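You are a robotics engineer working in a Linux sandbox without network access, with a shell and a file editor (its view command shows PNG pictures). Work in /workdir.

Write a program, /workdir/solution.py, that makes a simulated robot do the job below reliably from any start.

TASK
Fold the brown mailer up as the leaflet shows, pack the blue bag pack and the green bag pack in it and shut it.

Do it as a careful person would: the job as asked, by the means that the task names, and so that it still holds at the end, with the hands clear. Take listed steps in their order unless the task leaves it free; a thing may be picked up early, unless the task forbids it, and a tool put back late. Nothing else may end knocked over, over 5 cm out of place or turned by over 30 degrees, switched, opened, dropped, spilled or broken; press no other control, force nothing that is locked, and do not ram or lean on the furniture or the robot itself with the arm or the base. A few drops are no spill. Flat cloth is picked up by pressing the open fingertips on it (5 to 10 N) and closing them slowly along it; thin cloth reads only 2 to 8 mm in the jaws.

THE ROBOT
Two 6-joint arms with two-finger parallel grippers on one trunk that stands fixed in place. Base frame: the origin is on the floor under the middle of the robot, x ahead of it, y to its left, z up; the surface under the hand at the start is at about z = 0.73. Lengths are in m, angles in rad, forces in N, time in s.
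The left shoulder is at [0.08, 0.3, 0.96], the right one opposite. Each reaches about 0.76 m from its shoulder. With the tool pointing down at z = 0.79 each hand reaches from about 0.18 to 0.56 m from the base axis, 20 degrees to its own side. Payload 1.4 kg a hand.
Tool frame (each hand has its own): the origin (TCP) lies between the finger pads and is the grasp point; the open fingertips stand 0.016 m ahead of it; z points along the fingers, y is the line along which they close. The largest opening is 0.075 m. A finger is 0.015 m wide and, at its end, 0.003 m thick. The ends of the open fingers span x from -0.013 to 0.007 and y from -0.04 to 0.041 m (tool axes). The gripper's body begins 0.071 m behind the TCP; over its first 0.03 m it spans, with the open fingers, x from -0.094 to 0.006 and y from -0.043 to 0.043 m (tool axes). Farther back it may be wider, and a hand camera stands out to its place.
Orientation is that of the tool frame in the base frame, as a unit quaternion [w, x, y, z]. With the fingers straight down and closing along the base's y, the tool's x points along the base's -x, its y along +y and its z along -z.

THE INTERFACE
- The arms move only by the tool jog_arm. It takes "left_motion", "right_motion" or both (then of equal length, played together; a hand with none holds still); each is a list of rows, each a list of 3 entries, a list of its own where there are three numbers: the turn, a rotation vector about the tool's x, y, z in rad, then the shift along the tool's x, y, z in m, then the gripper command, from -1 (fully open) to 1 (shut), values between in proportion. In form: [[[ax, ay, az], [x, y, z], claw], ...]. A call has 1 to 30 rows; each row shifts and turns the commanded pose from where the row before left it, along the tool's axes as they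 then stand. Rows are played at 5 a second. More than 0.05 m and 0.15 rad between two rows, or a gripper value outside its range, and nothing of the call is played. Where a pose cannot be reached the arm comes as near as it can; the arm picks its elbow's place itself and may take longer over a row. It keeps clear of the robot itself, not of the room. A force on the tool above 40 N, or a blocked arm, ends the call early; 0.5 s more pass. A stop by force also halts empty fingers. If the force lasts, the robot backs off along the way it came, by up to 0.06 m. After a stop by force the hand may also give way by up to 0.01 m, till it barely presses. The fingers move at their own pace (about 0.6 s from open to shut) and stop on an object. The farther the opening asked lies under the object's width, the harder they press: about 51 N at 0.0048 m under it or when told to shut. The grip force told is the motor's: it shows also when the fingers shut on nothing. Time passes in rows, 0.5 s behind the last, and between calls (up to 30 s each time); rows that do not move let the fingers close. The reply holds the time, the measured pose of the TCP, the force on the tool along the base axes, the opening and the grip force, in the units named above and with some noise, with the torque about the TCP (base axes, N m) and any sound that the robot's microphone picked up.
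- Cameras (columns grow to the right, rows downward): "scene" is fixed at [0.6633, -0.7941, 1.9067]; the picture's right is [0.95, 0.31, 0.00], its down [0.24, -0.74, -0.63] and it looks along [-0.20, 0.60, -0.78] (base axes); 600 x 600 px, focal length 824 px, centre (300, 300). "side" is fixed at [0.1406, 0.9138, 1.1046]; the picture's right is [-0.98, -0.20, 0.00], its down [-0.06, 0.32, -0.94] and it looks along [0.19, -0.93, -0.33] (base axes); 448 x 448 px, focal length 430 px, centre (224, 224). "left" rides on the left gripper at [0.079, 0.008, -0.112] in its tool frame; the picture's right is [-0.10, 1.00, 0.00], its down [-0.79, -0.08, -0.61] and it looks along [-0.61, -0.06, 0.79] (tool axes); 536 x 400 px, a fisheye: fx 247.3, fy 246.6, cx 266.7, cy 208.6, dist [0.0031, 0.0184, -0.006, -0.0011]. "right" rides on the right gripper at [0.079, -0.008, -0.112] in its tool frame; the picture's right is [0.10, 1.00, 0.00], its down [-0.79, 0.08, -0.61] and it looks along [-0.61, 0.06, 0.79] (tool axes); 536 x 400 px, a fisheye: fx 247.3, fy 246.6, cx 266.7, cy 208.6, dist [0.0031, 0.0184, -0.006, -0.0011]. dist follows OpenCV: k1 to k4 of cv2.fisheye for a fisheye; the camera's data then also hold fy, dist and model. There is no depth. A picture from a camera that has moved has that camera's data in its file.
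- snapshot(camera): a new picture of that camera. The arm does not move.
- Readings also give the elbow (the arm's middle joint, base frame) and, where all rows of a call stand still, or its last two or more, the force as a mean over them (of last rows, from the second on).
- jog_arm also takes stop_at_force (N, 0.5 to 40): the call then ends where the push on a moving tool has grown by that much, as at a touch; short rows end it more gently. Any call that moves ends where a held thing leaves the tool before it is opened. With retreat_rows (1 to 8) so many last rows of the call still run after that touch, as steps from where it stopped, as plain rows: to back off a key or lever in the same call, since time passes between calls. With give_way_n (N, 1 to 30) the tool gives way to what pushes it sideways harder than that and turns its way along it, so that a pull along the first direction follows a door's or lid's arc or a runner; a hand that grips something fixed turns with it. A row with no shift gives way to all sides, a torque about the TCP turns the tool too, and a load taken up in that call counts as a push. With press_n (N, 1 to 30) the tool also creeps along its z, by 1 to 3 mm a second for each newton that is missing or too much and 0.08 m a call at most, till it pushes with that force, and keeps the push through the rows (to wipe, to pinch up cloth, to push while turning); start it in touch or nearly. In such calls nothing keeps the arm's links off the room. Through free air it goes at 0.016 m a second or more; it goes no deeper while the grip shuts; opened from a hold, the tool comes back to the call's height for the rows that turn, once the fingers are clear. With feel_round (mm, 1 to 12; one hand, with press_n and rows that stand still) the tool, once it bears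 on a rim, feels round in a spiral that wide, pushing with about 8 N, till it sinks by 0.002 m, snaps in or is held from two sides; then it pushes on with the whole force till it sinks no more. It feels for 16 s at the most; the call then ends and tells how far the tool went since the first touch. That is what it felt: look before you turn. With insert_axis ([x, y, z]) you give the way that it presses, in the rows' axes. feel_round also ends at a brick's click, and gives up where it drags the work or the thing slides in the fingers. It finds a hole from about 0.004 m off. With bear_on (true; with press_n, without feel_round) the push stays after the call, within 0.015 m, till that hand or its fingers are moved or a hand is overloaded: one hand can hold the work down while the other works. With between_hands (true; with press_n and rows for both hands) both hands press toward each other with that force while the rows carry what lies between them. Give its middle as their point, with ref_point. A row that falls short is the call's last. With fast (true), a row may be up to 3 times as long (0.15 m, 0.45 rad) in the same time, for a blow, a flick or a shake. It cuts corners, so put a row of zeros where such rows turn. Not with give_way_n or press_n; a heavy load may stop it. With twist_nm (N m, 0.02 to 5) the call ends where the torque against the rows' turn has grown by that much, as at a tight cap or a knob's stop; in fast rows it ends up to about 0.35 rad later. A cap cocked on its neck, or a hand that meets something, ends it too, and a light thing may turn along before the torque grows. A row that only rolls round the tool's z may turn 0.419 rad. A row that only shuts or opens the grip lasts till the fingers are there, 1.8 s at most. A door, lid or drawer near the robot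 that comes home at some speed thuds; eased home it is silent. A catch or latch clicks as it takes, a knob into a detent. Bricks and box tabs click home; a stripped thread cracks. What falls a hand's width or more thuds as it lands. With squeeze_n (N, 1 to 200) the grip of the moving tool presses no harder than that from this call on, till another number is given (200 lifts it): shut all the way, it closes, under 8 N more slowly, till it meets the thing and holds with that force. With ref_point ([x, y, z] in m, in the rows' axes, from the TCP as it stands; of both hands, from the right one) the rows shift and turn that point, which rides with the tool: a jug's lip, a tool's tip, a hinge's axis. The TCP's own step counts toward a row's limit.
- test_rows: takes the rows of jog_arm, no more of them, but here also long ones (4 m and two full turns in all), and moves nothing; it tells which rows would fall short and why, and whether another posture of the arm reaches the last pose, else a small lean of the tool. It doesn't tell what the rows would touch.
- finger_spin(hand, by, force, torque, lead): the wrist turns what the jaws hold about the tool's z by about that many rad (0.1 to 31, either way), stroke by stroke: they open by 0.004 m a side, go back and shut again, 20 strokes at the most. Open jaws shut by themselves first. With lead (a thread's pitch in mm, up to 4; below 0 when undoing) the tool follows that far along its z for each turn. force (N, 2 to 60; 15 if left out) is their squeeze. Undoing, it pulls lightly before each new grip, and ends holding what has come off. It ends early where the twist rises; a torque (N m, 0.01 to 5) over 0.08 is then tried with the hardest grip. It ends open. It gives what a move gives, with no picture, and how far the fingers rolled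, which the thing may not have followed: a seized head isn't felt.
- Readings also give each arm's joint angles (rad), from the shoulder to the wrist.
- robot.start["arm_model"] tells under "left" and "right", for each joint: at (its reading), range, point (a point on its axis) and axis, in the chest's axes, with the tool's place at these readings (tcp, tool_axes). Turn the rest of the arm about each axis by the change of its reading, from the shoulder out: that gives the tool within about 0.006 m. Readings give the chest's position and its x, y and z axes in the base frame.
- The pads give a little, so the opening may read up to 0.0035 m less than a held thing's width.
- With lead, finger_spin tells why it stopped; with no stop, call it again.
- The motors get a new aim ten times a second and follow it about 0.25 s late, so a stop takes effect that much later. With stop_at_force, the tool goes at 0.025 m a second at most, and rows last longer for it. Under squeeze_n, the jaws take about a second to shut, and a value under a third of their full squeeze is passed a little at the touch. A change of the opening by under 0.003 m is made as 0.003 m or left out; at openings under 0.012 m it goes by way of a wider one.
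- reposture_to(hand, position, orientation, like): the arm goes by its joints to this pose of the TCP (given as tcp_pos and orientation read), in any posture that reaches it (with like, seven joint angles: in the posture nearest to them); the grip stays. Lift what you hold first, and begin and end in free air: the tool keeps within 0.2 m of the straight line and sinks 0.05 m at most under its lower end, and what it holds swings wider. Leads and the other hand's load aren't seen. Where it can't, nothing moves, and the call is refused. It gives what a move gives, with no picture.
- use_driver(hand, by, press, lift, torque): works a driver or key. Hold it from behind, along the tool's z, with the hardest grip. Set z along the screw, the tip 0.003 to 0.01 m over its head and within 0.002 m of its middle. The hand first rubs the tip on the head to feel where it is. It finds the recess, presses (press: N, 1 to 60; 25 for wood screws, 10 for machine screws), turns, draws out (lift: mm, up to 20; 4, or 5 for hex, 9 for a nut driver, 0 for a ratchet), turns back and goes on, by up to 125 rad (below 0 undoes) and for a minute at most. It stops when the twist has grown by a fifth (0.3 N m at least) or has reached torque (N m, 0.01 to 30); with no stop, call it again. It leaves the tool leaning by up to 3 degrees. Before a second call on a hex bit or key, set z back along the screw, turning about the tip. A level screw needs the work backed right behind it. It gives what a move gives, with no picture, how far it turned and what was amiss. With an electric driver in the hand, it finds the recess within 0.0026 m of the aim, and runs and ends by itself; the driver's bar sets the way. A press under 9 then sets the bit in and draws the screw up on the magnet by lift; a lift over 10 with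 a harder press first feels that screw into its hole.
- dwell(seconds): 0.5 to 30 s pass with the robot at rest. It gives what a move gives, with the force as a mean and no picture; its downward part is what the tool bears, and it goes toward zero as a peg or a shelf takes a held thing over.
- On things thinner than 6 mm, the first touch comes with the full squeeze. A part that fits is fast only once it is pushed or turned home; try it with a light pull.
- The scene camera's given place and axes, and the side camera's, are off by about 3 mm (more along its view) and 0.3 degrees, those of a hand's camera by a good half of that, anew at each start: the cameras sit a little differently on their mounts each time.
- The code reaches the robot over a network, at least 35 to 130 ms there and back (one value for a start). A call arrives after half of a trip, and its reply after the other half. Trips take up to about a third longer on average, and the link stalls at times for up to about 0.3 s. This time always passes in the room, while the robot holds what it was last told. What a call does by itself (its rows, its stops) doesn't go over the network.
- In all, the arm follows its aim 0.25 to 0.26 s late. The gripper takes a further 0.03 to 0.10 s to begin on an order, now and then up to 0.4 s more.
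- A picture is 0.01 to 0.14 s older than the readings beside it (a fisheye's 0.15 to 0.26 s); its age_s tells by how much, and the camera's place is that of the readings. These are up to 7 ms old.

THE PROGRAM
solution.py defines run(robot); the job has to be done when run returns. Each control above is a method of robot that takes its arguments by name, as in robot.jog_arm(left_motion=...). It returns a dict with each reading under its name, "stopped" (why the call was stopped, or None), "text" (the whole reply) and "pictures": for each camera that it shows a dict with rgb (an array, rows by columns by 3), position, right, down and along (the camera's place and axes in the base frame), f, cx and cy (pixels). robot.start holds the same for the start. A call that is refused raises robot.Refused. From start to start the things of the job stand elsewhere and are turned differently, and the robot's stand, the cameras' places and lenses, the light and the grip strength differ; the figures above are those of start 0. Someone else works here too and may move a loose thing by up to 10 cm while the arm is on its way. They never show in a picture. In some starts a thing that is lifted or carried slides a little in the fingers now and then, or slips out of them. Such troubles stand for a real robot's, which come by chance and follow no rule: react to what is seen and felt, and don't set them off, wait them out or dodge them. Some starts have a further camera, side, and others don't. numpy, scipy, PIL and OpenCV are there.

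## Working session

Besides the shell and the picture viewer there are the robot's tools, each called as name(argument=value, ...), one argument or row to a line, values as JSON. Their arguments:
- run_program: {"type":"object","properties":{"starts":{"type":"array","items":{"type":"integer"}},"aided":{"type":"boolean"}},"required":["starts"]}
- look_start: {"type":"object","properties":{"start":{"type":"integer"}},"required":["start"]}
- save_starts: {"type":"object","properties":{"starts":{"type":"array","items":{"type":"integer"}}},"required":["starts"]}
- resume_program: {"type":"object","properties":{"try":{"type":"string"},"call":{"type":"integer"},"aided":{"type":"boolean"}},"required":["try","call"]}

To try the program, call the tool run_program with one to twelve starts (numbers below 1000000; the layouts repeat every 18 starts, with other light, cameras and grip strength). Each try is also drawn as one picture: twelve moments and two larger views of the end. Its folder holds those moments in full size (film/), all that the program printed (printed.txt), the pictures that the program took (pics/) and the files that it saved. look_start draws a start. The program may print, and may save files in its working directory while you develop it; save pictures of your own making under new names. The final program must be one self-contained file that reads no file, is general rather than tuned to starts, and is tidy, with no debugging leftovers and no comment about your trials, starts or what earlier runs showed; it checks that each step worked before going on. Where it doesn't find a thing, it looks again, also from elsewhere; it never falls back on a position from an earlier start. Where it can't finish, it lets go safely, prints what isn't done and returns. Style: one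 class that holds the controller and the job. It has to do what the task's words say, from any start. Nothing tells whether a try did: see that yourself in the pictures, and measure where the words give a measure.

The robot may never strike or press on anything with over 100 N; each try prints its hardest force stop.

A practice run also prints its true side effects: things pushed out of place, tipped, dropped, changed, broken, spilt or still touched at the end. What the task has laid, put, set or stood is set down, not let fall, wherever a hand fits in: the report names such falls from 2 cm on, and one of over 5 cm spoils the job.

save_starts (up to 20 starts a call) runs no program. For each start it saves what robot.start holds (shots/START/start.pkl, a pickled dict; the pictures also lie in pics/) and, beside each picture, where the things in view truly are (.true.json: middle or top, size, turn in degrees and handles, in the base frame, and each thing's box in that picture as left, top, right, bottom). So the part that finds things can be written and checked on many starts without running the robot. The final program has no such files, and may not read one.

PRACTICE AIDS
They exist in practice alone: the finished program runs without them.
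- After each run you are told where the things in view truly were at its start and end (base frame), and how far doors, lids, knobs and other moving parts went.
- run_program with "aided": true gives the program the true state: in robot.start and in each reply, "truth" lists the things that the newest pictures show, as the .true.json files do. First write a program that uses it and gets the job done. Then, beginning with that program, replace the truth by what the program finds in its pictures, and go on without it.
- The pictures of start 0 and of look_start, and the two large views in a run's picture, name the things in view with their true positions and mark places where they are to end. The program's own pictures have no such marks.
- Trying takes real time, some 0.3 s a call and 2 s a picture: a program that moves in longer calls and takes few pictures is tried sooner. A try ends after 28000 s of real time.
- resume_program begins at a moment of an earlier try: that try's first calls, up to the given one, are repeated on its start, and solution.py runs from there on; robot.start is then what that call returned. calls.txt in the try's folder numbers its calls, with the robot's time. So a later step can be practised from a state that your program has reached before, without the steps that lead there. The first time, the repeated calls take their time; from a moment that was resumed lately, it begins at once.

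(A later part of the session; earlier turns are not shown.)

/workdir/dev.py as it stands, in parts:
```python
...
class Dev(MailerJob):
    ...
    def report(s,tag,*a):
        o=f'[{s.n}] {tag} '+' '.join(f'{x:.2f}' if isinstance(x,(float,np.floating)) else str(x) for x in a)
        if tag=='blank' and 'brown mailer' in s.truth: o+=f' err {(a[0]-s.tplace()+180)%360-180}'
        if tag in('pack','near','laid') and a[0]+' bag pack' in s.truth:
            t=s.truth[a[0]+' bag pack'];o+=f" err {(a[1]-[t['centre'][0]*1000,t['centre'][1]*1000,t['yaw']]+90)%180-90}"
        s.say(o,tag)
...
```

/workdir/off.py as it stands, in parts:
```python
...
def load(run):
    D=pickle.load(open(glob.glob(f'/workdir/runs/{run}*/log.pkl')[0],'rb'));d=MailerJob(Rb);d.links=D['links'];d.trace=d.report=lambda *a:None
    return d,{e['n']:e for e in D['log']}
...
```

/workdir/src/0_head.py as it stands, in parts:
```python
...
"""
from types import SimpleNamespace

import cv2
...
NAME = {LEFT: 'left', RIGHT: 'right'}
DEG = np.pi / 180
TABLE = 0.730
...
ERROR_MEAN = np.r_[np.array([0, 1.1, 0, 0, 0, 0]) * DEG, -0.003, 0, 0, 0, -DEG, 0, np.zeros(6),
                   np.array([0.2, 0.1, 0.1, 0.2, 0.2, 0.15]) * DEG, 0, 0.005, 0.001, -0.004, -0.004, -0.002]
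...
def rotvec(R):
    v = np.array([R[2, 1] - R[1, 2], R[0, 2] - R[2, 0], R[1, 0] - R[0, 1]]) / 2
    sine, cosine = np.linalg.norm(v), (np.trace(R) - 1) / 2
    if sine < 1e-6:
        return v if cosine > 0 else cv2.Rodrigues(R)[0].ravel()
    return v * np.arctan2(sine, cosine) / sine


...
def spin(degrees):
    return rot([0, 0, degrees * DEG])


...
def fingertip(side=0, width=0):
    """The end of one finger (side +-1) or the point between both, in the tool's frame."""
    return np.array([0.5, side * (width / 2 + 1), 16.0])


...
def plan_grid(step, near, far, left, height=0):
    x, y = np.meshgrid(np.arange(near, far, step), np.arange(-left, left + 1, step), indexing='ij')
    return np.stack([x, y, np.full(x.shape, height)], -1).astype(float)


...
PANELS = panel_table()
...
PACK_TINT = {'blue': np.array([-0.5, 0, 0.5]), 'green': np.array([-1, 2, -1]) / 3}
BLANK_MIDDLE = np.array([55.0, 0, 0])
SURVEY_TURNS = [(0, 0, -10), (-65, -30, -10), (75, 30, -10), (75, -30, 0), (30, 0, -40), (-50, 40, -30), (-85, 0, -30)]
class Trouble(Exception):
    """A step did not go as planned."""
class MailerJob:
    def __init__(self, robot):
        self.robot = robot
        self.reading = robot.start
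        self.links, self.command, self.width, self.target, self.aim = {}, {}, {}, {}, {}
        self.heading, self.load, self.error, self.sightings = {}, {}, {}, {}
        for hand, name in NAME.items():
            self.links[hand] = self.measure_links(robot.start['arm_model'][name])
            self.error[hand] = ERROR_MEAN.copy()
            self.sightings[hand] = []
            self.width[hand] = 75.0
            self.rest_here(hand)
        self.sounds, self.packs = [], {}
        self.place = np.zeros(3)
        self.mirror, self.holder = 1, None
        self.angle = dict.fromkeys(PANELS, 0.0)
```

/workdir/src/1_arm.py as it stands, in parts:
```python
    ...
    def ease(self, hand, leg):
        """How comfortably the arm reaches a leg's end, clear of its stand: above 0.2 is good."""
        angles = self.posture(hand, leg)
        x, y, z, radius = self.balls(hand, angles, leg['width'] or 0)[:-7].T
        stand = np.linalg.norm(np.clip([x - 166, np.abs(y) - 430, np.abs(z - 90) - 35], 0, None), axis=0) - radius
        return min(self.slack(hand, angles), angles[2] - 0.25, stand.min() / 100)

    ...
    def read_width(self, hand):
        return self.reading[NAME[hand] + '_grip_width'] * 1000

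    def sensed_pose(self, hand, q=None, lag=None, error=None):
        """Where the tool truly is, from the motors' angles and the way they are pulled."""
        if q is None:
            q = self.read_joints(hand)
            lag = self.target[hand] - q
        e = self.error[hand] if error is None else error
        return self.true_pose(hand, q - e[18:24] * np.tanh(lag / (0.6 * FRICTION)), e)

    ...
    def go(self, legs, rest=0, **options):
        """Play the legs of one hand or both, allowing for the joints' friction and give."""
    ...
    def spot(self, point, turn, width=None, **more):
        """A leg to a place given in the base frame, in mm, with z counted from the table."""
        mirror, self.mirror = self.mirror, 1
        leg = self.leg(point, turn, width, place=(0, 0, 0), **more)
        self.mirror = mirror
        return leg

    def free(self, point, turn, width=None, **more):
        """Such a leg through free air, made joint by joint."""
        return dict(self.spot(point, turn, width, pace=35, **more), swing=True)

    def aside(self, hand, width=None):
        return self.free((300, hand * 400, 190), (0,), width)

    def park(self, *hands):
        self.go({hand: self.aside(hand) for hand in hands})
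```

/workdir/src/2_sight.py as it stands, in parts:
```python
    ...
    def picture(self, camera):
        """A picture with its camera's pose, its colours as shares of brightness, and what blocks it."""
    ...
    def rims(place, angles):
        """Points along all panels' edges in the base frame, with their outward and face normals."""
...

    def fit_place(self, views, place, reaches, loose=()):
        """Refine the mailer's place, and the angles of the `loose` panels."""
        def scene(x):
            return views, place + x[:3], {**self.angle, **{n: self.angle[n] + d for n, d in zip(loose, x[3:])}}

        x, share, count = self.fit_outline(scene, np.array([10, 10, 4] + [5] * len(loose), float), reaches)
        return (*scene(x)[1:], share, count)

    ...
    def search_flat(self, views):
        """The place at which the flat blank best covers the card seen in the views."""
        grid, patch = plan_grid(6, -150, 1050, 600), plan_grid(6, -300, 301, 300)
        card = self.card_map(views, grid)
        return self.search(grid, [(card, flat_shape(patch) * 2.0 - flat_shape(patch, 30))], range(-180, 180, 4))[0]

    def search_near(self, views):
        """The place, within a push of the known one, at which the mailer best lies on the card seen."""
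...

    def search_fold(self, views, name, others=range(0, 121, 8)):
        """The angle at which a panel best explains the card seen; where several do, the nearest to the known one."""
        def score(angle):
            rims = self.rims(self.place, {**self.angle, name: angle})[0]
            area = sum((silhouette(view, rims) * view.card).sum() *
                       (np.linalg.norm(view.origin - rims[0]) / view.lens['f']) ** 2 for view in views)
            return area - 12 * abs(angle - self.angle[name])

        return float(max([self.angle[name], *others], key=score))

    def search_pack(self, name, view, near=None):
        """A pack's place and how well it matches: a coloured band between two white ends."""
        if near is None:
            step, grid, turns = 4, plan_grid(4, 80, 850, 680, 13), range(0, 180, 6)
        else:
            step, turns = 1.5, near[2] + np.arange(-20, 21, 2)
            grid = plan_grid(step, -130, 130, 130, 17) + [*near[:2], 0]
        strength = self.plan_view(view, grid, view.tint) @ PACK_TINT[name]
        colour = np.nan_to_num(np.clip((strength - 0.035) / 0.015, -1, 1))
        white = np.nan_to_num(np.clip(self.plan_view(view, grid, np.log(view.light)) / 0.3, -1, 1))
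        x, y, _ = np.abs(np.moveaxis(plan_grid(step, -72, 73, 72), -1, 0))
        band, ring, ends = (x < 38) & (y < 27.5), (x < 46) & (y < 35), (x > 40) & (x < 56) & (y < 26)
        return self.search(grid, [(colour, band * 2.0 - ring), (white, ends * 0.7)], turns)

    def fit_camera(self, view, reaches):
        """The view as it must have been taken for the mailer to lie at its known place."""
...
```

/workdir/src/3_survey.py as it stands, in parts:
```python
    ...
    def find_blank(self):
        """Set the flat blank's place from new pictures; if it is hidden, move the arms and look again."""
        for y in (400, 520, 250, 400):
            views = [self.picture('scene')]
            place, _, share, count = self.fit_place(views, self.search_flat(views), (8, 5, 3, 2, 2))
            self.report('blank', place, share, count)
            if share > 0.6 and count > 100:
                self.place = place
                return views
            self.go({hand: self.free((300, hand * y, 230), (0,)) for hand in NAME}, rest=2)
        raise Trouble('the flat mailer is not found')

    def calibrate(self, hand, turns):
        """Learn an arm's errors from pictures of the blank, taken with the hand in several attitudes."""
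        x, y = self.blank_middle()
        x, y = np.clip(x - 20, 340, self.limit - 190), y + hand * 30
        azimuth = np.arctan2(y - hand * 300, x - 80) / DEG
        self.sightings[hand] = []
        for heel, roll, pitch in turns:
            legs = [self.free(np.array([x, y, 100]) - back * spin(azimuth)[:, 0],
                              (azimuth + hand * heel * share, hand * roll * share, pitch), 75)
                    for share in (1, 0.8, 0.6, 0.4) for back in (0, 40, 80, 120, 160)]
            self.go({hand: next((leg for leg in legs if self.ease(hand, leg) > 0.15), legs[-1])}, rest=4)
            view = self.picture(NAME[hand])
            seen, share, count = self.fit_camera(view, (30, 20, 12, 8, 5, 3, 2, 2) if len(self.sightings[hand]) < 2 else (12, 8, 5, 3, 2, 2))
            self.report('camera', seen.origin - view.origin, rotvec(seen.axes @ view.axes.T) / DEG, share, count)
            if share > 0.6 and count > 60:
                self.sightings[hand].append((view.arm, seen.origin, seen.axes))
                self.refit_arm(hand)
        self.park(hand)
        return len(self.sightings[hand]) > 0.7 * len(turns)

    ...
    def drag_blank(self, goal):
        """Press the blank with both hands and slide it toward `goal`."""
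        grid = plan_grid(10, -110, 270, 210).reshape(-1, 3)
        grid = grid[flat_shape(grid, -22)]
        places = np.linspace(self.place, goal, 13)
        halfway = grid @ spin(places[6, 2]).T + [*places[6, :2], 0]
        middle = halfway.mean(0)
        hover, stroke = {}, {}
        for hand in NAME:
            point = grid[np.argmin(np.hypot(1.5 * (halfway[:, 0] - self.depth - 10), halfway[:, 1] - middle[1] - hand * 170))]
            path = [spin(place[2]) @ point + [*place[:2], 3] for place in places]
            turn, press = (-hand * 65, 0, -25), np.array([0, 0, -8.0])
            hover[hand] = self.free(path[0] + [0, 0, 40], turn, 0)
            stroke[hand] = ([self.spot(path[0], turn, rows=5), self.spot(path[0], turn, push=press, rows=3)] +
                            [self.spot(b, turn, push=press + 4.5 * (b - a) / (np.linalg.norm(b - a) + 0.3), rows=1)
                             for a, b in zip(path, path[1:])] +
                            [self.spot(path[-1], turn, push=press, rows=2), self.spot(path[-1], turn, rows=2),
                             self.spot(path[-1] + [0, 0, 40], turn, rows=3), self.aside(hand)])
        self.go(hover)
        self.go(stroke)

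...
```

```bash
cd /workdir; cp -r src old/src_ctx8a; python - <<'E'
import re
def sub(f,a,b,n=1):
    s=open(f).read();assert s.count(a)>=1,(f,a);assert n==0 or s.count(a)==n,(f,a,s.count(a));open(f,'w').write(s.replace(a,b))
H,A,S,V='src/0_head.py','src/1_arm.py','src/2_sight.py','src/3_survey.py'
sub(H,"from types import SimpleNamespace\n","from contextlib import suppress\nfrom types import SimpleNamespace\n")
sub(H,"""        self.place = np.zeros(3)
        self.mirror, self.holder = 1, None
        self.angle = dict.fromkeys(PANELS, 0.0)
""","""        self.place, self.held_place = np.zeros(3), np.zeros(3)
        self.angle, self.loose = dict.fromkeys(PANELS, 0.0), ()
        self.mirror, self.holder, self.attempt = 1, None, 0
        self.depth = self.limit = None
""")
sub(H,"BLANK_MIDDLE =","ATTEMPTS = 5\nBLANK_MIDDLE =")
sub(A,"""    def aside(self, hand, width=None):
        return self.free((300, hand * 400, 190), (0,), width)

    def park(self, *hands):
        self.go({hand: self.aside(hand) for hand in hands})
""","""    def aside(self, hand, ahead=310):
        \"\"\"The leg to where a hand is out of the way and its camera sees the mailer.\"\"\"
        return self.free((ahead, hand * 380, 180), (0, -hand * 25, 0))

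    def park(self, *hands):
        self.go({hand: self.aside(hand) for hand in hands})

    def withdraw(self):
        \"\"\"Ease off, set down a pack that is held, let go, and draw both hands back and aside.\"\"\"
        self.holder = None
        for hand, name in NAME.items():
            p, R = self.sensed_pose(hand)
            tip = (p - [0, 0, TABLE]) * 1000 + R @ fingertip()
            with suppress(Trouble):
                self.go({hand: self.spot(tip, R, rows=4)})
                if self.width[hand] == 0 and self.read_width(hand) > 40:
                    self.go({hand: self.spot((*tip[:2], 5), R, pace=7)}, stop_at_force=12)
        for hand in NAME:
            p, R = self.sensed_pose(hand)
            tip = (p - [0, 0, TABLE]) * 1000 + R @ fingertip()
            back = tip - 70 * R[:, 2] * (tip[2] < 160)
            for leg in (self.spot(tip, R, min(self.read_width(hand) + 22, 75), rows=4), self.spot(back, R, pace=10),
                        self.spot((*back[:2], max(back[2], 150)), R), self.aside(hand)):
                with suppress(Trouble):
                    self.go({hand: leg}, squeeze_n=200)
""")
sub(A,"for hand, name in NAME.items():\n            p, R = self.sensed_pose","for hand in NAME:\n            p, R = self.sensed_pose")
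sub(S,"""    def fit_place(self, views, place, reaches, loose=()):""","""    def fit_place(self, views, place, angles, reaches, loose=()):""")
sub(S,"{**self.angle, **{n: self.angle[n] + d for n, d in zip(loose, x[3:])}}","{**angles, **{name: angles[name] + change for name, change in zip(loose, x[3:])}}")
sub(S,"def search_fold(self, views, name, others=range(0, 121, 8)):","def search_fold(self, views, place, angles, name):")
sub(S,"rims = self.rims(self.place, {**self.angle, name: angle})[0]","rims = self.rims(place, {**angles, name: angle})[0]")
sub(S,"area - 12 * abs(angle - self.angle[name])","area - 12 * abs(angle - angles[name])")
sub(S,"max([self.angle[name], *others], key=score)","max([angles[name], *range(0, 121, 8)], key=score)")
sub(S,"def search_pack(self, name, view, near=None):","def search_pack(self, name, view, near=None, top=17):")
sub(S,"plan_grid(step, -130, 130, 130, 17)","plan_grid(step, -130, 130, 130, top)")
open(S,'a').write('''
    def look(self, *unknown):
        """Measure where the mailer is and how its `unknown` and its loose panels stand."""
        def fit(place):
            angles = dict(self.angle)
            place = self.fit_place(views, place, angles, (10, 7, 5))[0]
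            for name in unknown:
                angles[name] = self.search_fold(views, place, angles, name)
            return self.fit_place(views, place, angles, (7, 5, 3, 2, 2), list(dict.fromkeys(unknown + self.loose)))

        hands = [hand for hand in NAME if hand != self.holder]
        for ahead in (310, 400, 250):
            self.go({hand: self.aside(hand, ahead) for hand in hands}, rest=3)
            views = [self.picture(camera) for camera in ['scene'] + [NAME[hand] for hand in hands]]
            fits = [fit(self.place)]
            if fits[0][2] < 0.75:
                fits.append(fit(self.search_near(views)))
            place, angles, share, count = max(fits, key=lambda found: found[2])
            self.report('look', place, angles, share, count, unknown)
            if share > 0.5 and count > 80:
                self.place, self.angle = place, angles
                return
        raise Trouble('the mailer is not seen')
''')
sub(V,"self.fit_place(views, self.search_flat(views), (8, 5, 3, 2, 2))","self.fit_place(views, self.search_flat(views), self.angle, (8, 5, 3, 2, 2))")
sub(V,"""        self.sightings[hand] = []
        for heel, roll, pitch in turns:
            legs = [self.free(np.array([x, y, 100]) - back * spin(azimuth)[:, 0],
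                              (azimuth + hand * heel * share, hand * roll * share, pitch), 75)
                    for share in (1, 0.8, 0.6, 0.4) for back in (0, 40, 80, 120, 160)]
            self.go({hand: next((leg for leg in legs if self.ease(hand, leg) > 0.15), legs[-1])}, rest=4)
            view = self.picture(NAME[hand])
            seen, share, count = self.fit_camera(view, (30, 20, 12, 8, 5, 3, 2, 2) if len(self.sightings[hand]) < 2 else (12, 8, 5, 3, 2, 2))
""","""
        def pose(heel, roll, pitch):
            legs = [self.free(np.array([x, y, 100]) - back * spin(azimuth)[:, 0],
                              (azimuth + hand * heel * share, hand * roll * share, pitch), 75)
                    for share in (1, 0.8, 0.6, 0.4) for back in (0, 40, 80, 120, 160)]
            return next((leg for leg in legs if self.ease(hand, leg) > 0.15), legs[-1])

        self.sightings[hand] = []
        for turn in turns + [None]:
            self.go({hand: pose(*turn) if turn else self.aside(hand)}, rest=4)
            view = self.picture(NAME[hand])
            seen, share, count = self.fit_camera(view, (24, 17, 12, 8, 5, 3, 2, 2)[2 * (len(self.sightings[hand]) > 1):])
""")
sub(V,"""        self.park(hand)
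        return len(self.sightings[hand]) > 0.7 * len(turns)""","""        return len(self.sightings[hand]) > 0.75 * len(turns)""")
E
cat > t3.py <<'E'
from off import *
for run in sys.argv[1:]:
    D=pickle.load(open(f'/workdir/runs/{run}/log.pkl','rb'));d=MailerJob(Rb);d.links=D['links']
    for e in D['log']:
        if e['kind']=='snap' and e['c']!='scene' and e['n']<30 and not np.abs(e['error'][1 if e['c']=='left' else -1]-ERROR_MEAN).any() or (e['kind']=='snap' and e['c']!='scene' and e['n']<22):
            v=view(d,e,{1:ERROR_MEAN,-1:ERROR_MEAN});o=''
            for R in((24,17,12,8,5,3,2,2),(30,20,12,8,5,3,2,2)):
                s,sh,c=d.fit_camera(v,R);o+=f' | {s.origin-v.origin} {rotvec(s.axes@v.axes.T)/DEG} {sh:.2f} {c}'
            print(run,e['n'],e['c'],o)
E
python t3.py 040_start1 040_start7 040_start9 040_start16 039_start0
```

```text
040_start1 4 left  | [28.8 15.2  7.5] [ 2.7  3.2 -4.3] 0.96 128 | [28.7 15.2  7.5] [ 2.8  3.2 -4.3] 0.95 128
040_start1 6 left  | [30.   4.2  1.4] [ 1.1  3.8 -4.1] 0.97 125 | [29.9  4.2  1.4] [ 1.1  3.8 -4.1] 0.96 125
040_start1 9 left  | [17.6 16.2  9. ] [ 2.6  3.8 -3.4] 0.95 91 | [17.6 16.3  8.9] [ 2.6  3.8 -3.4] 0.95 91
040_start1 12 right  | [ 5.2  2.8 -4.1] [ 1.  -2.8  1.5] 0.96 133 | [ 5.2  2.7 -4.1] [ 1.1 -2.8  1.5] 0.96 134
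040_start1 14 right  | [ 5.9  5.3 -4.7] [ 3.1 -2.6  0.6] 0.91 121 | [ 5.9  5.3 -4.7] [ 3.1 -2.6  0.6] 0.90 121
040_start1 17 right  | [ 5.8  3.2 -1.2] [ 1.7 -0.4  0.7] 0.94 90 | [ 5.8  3.2 -1.2] [ 1.7 -0.4  0.7] 0.94 90
040_start1 21 left  | [11.3  8.4  5.5] [-0.2  3.7 -3.6] 1.00 111 | [11.6  8.6  5.5] [-0.2  3.7 -3.6] 0.99 112
040_start7 4 left  | [5.2 9.8 3.3] [1.1 3.4 0.8] 0.96 137 | [5.2 9.7 3.4] [1.1 3.4 0.8] 0.96 136
040_start7 6 left  | [5.6 7.7 4.4] [2.2 3.7 0.6] 0.91 144 | [5.6 7.7 4.4] [2.2 3.7 0.6] 0.91 144
040_start7 8 left  | [8.  4.7 3.4] [1.7 1.5 0.7] 0.94 125 | [8.1 4.7 3.5] [1.7 1.5 0.7] 0.94 124
040_start7 11 right  | [-1.3  2.6 -1. ] [ 1.7 -4.5  4.7] 0.98 148 | [-1.3  2.6 -1. ] [ 1.7 -4.5  4.7] 0.99 148
040_start7 13 right  | [ 1.1  7.3 -8.3] [ 4.7 -5.7  3.7] 0.98 121 | [ 1.1  7.3 -8.3] [ 4.7 -5.7  3.7] 0.98 121
040_start7 15 right  | [-11.8   7.1   1.2] [ 2.4 -1.3  3.5] 0.96 139 | [-11.8   7.1   1.1] [ 2.4 -1.3  3.5] 0.96 139
040_start7 19 left  | [4.5 2.7 3.4] [-1.5  3.6  1. ] 0.99 176 | [4.5 2.7 3.4] [-1.5  3.6  1. ] 0.99 176
040_start7 21 left  | [ 3.9  2.8 -0.8] [-0.8  3.5  0.7] 0.94 107 | [ 3.8  2.8 -0.7] [-0.8  3.5  0.7] 0.94 106
040_start9 4 left  | [ 8.  -1.4  2.9] [0.6 2.8 2.5] 0.95 146 | [ 8.  -1.5  2.9] [0.6 2.8 2.5] 0.94 146
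040_start9 6 left  | [ 5.4 -4.7  2.8] [1.5 2.8 2.1] 0.90 139 | [ 5.4 -4.7  2.8] [1.5 2.8 2.1] 0.88 139
040_start9 8 left  | [12.3 -3.   1.5] [1.3 0.3 2.4] 0.96 120 | [12.3 -3.   1.5] [1.3 0.3 2.4] 0.96 120
040_start9 11 right  | [-1.2 -2.7 -2.9] [-0.6 -3.6  2.7] 0.97 138 | [-1.2 -2.7 -2.9] [-0.6 -3.6  2.7] 0.97 138
040_start9 13 right  | [ 3.1 -1.1 -4.3] [ 1.8 -4.7  2.5] 0.93 138 | [ 3.2 -1.1 -4.3] [ 1.8 -4.7  2.5] 0.93 138
040_start9 15 right  | [-3.7 -3.  -3.9] [-0.1 -1.   2.3] 0.97 150 | [-3.7 -2.9 -4. ] [-0.1 -1.   2.3] 0.97 150
040_start9 19 left  | [11.  -6.   2.8] [-1.6  2.9  2.6] 0.97 197 | [10.9 -6.   2.9] [-1.6  2.9  2.6] 0.97 197
040_start9 21 left  | [ 9.6 -6.6 -0.9] [-1.2  2.8  2.1] 0.99 144 | [ 9.6 -6.6 -0.9] [-1.2  2.8  2.1] 0.99 144
040_start16 4 left  | [4.4 3.2 2.9] [-1.3  2.3  2.3] 0.88 148 | [4.4 3.2 2.9] [-1.3  2.3  2.3] 0.88 148
040_start16 6 left  | [4.4 3.  2.6] [0.6 2.4 2.4] 0.91 125 | [4.5 3.1 2.6] [0.6 2.4 2.4] 0.91 124
040_start16 8 left  | [ 7.7 -0.8  1.1] [-1.3  0.1  2.6] 0.96 159 | [ 7.7 -0.8  1.1] [-1.3  0.1  2.6] 0.95 159
040_start16 11 right  | [-1.4  4.3 -0.1] [ 0.1 -0.5 -3.3] 0.97 145 | [-1.4  4.3 -0.1] [ 0.1 -0.5 -3.3] 0.97 145
040_start16 13 right  | [-2.3 -4.   1.1] [-0.8 -0.8 -3.5] 0.94 86 | [-2.2 -4.1  1.1] [-0.7 -0.8 -3.5] 0.94 86
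040_start16 16 right  | [ 8.   3.4 -6.4] [-1.5 -1.9 -3.7] 0.93 102 | [ 8.   3.5 -6.4] [-1.5 -1.9 -3.7] 0.93 102
040_start16 20 left  | [6.2 0.5 3.4] [-2.1  1.   2.6] 1.00 173 | [6.1 0.4 3.3] [-2.1  1.   2.6] 1.00 173Traceback (most recent call last):
  File "/workdir/t3.py", line 3, in <module>
    D=pickle.load(open(f'/workdir/runs/{run}/log.pkl','rb'));d=MailerJob(Rb);d.links=D['links']
                  ~~~~^^^^^^^^^^^^^^^^^^^^^^^^^^^^^^^^^^^^^
FileNotFoundError: [Errno 2] No such file or directory: '/workdir/runs/039_start0/log.pkl'
```

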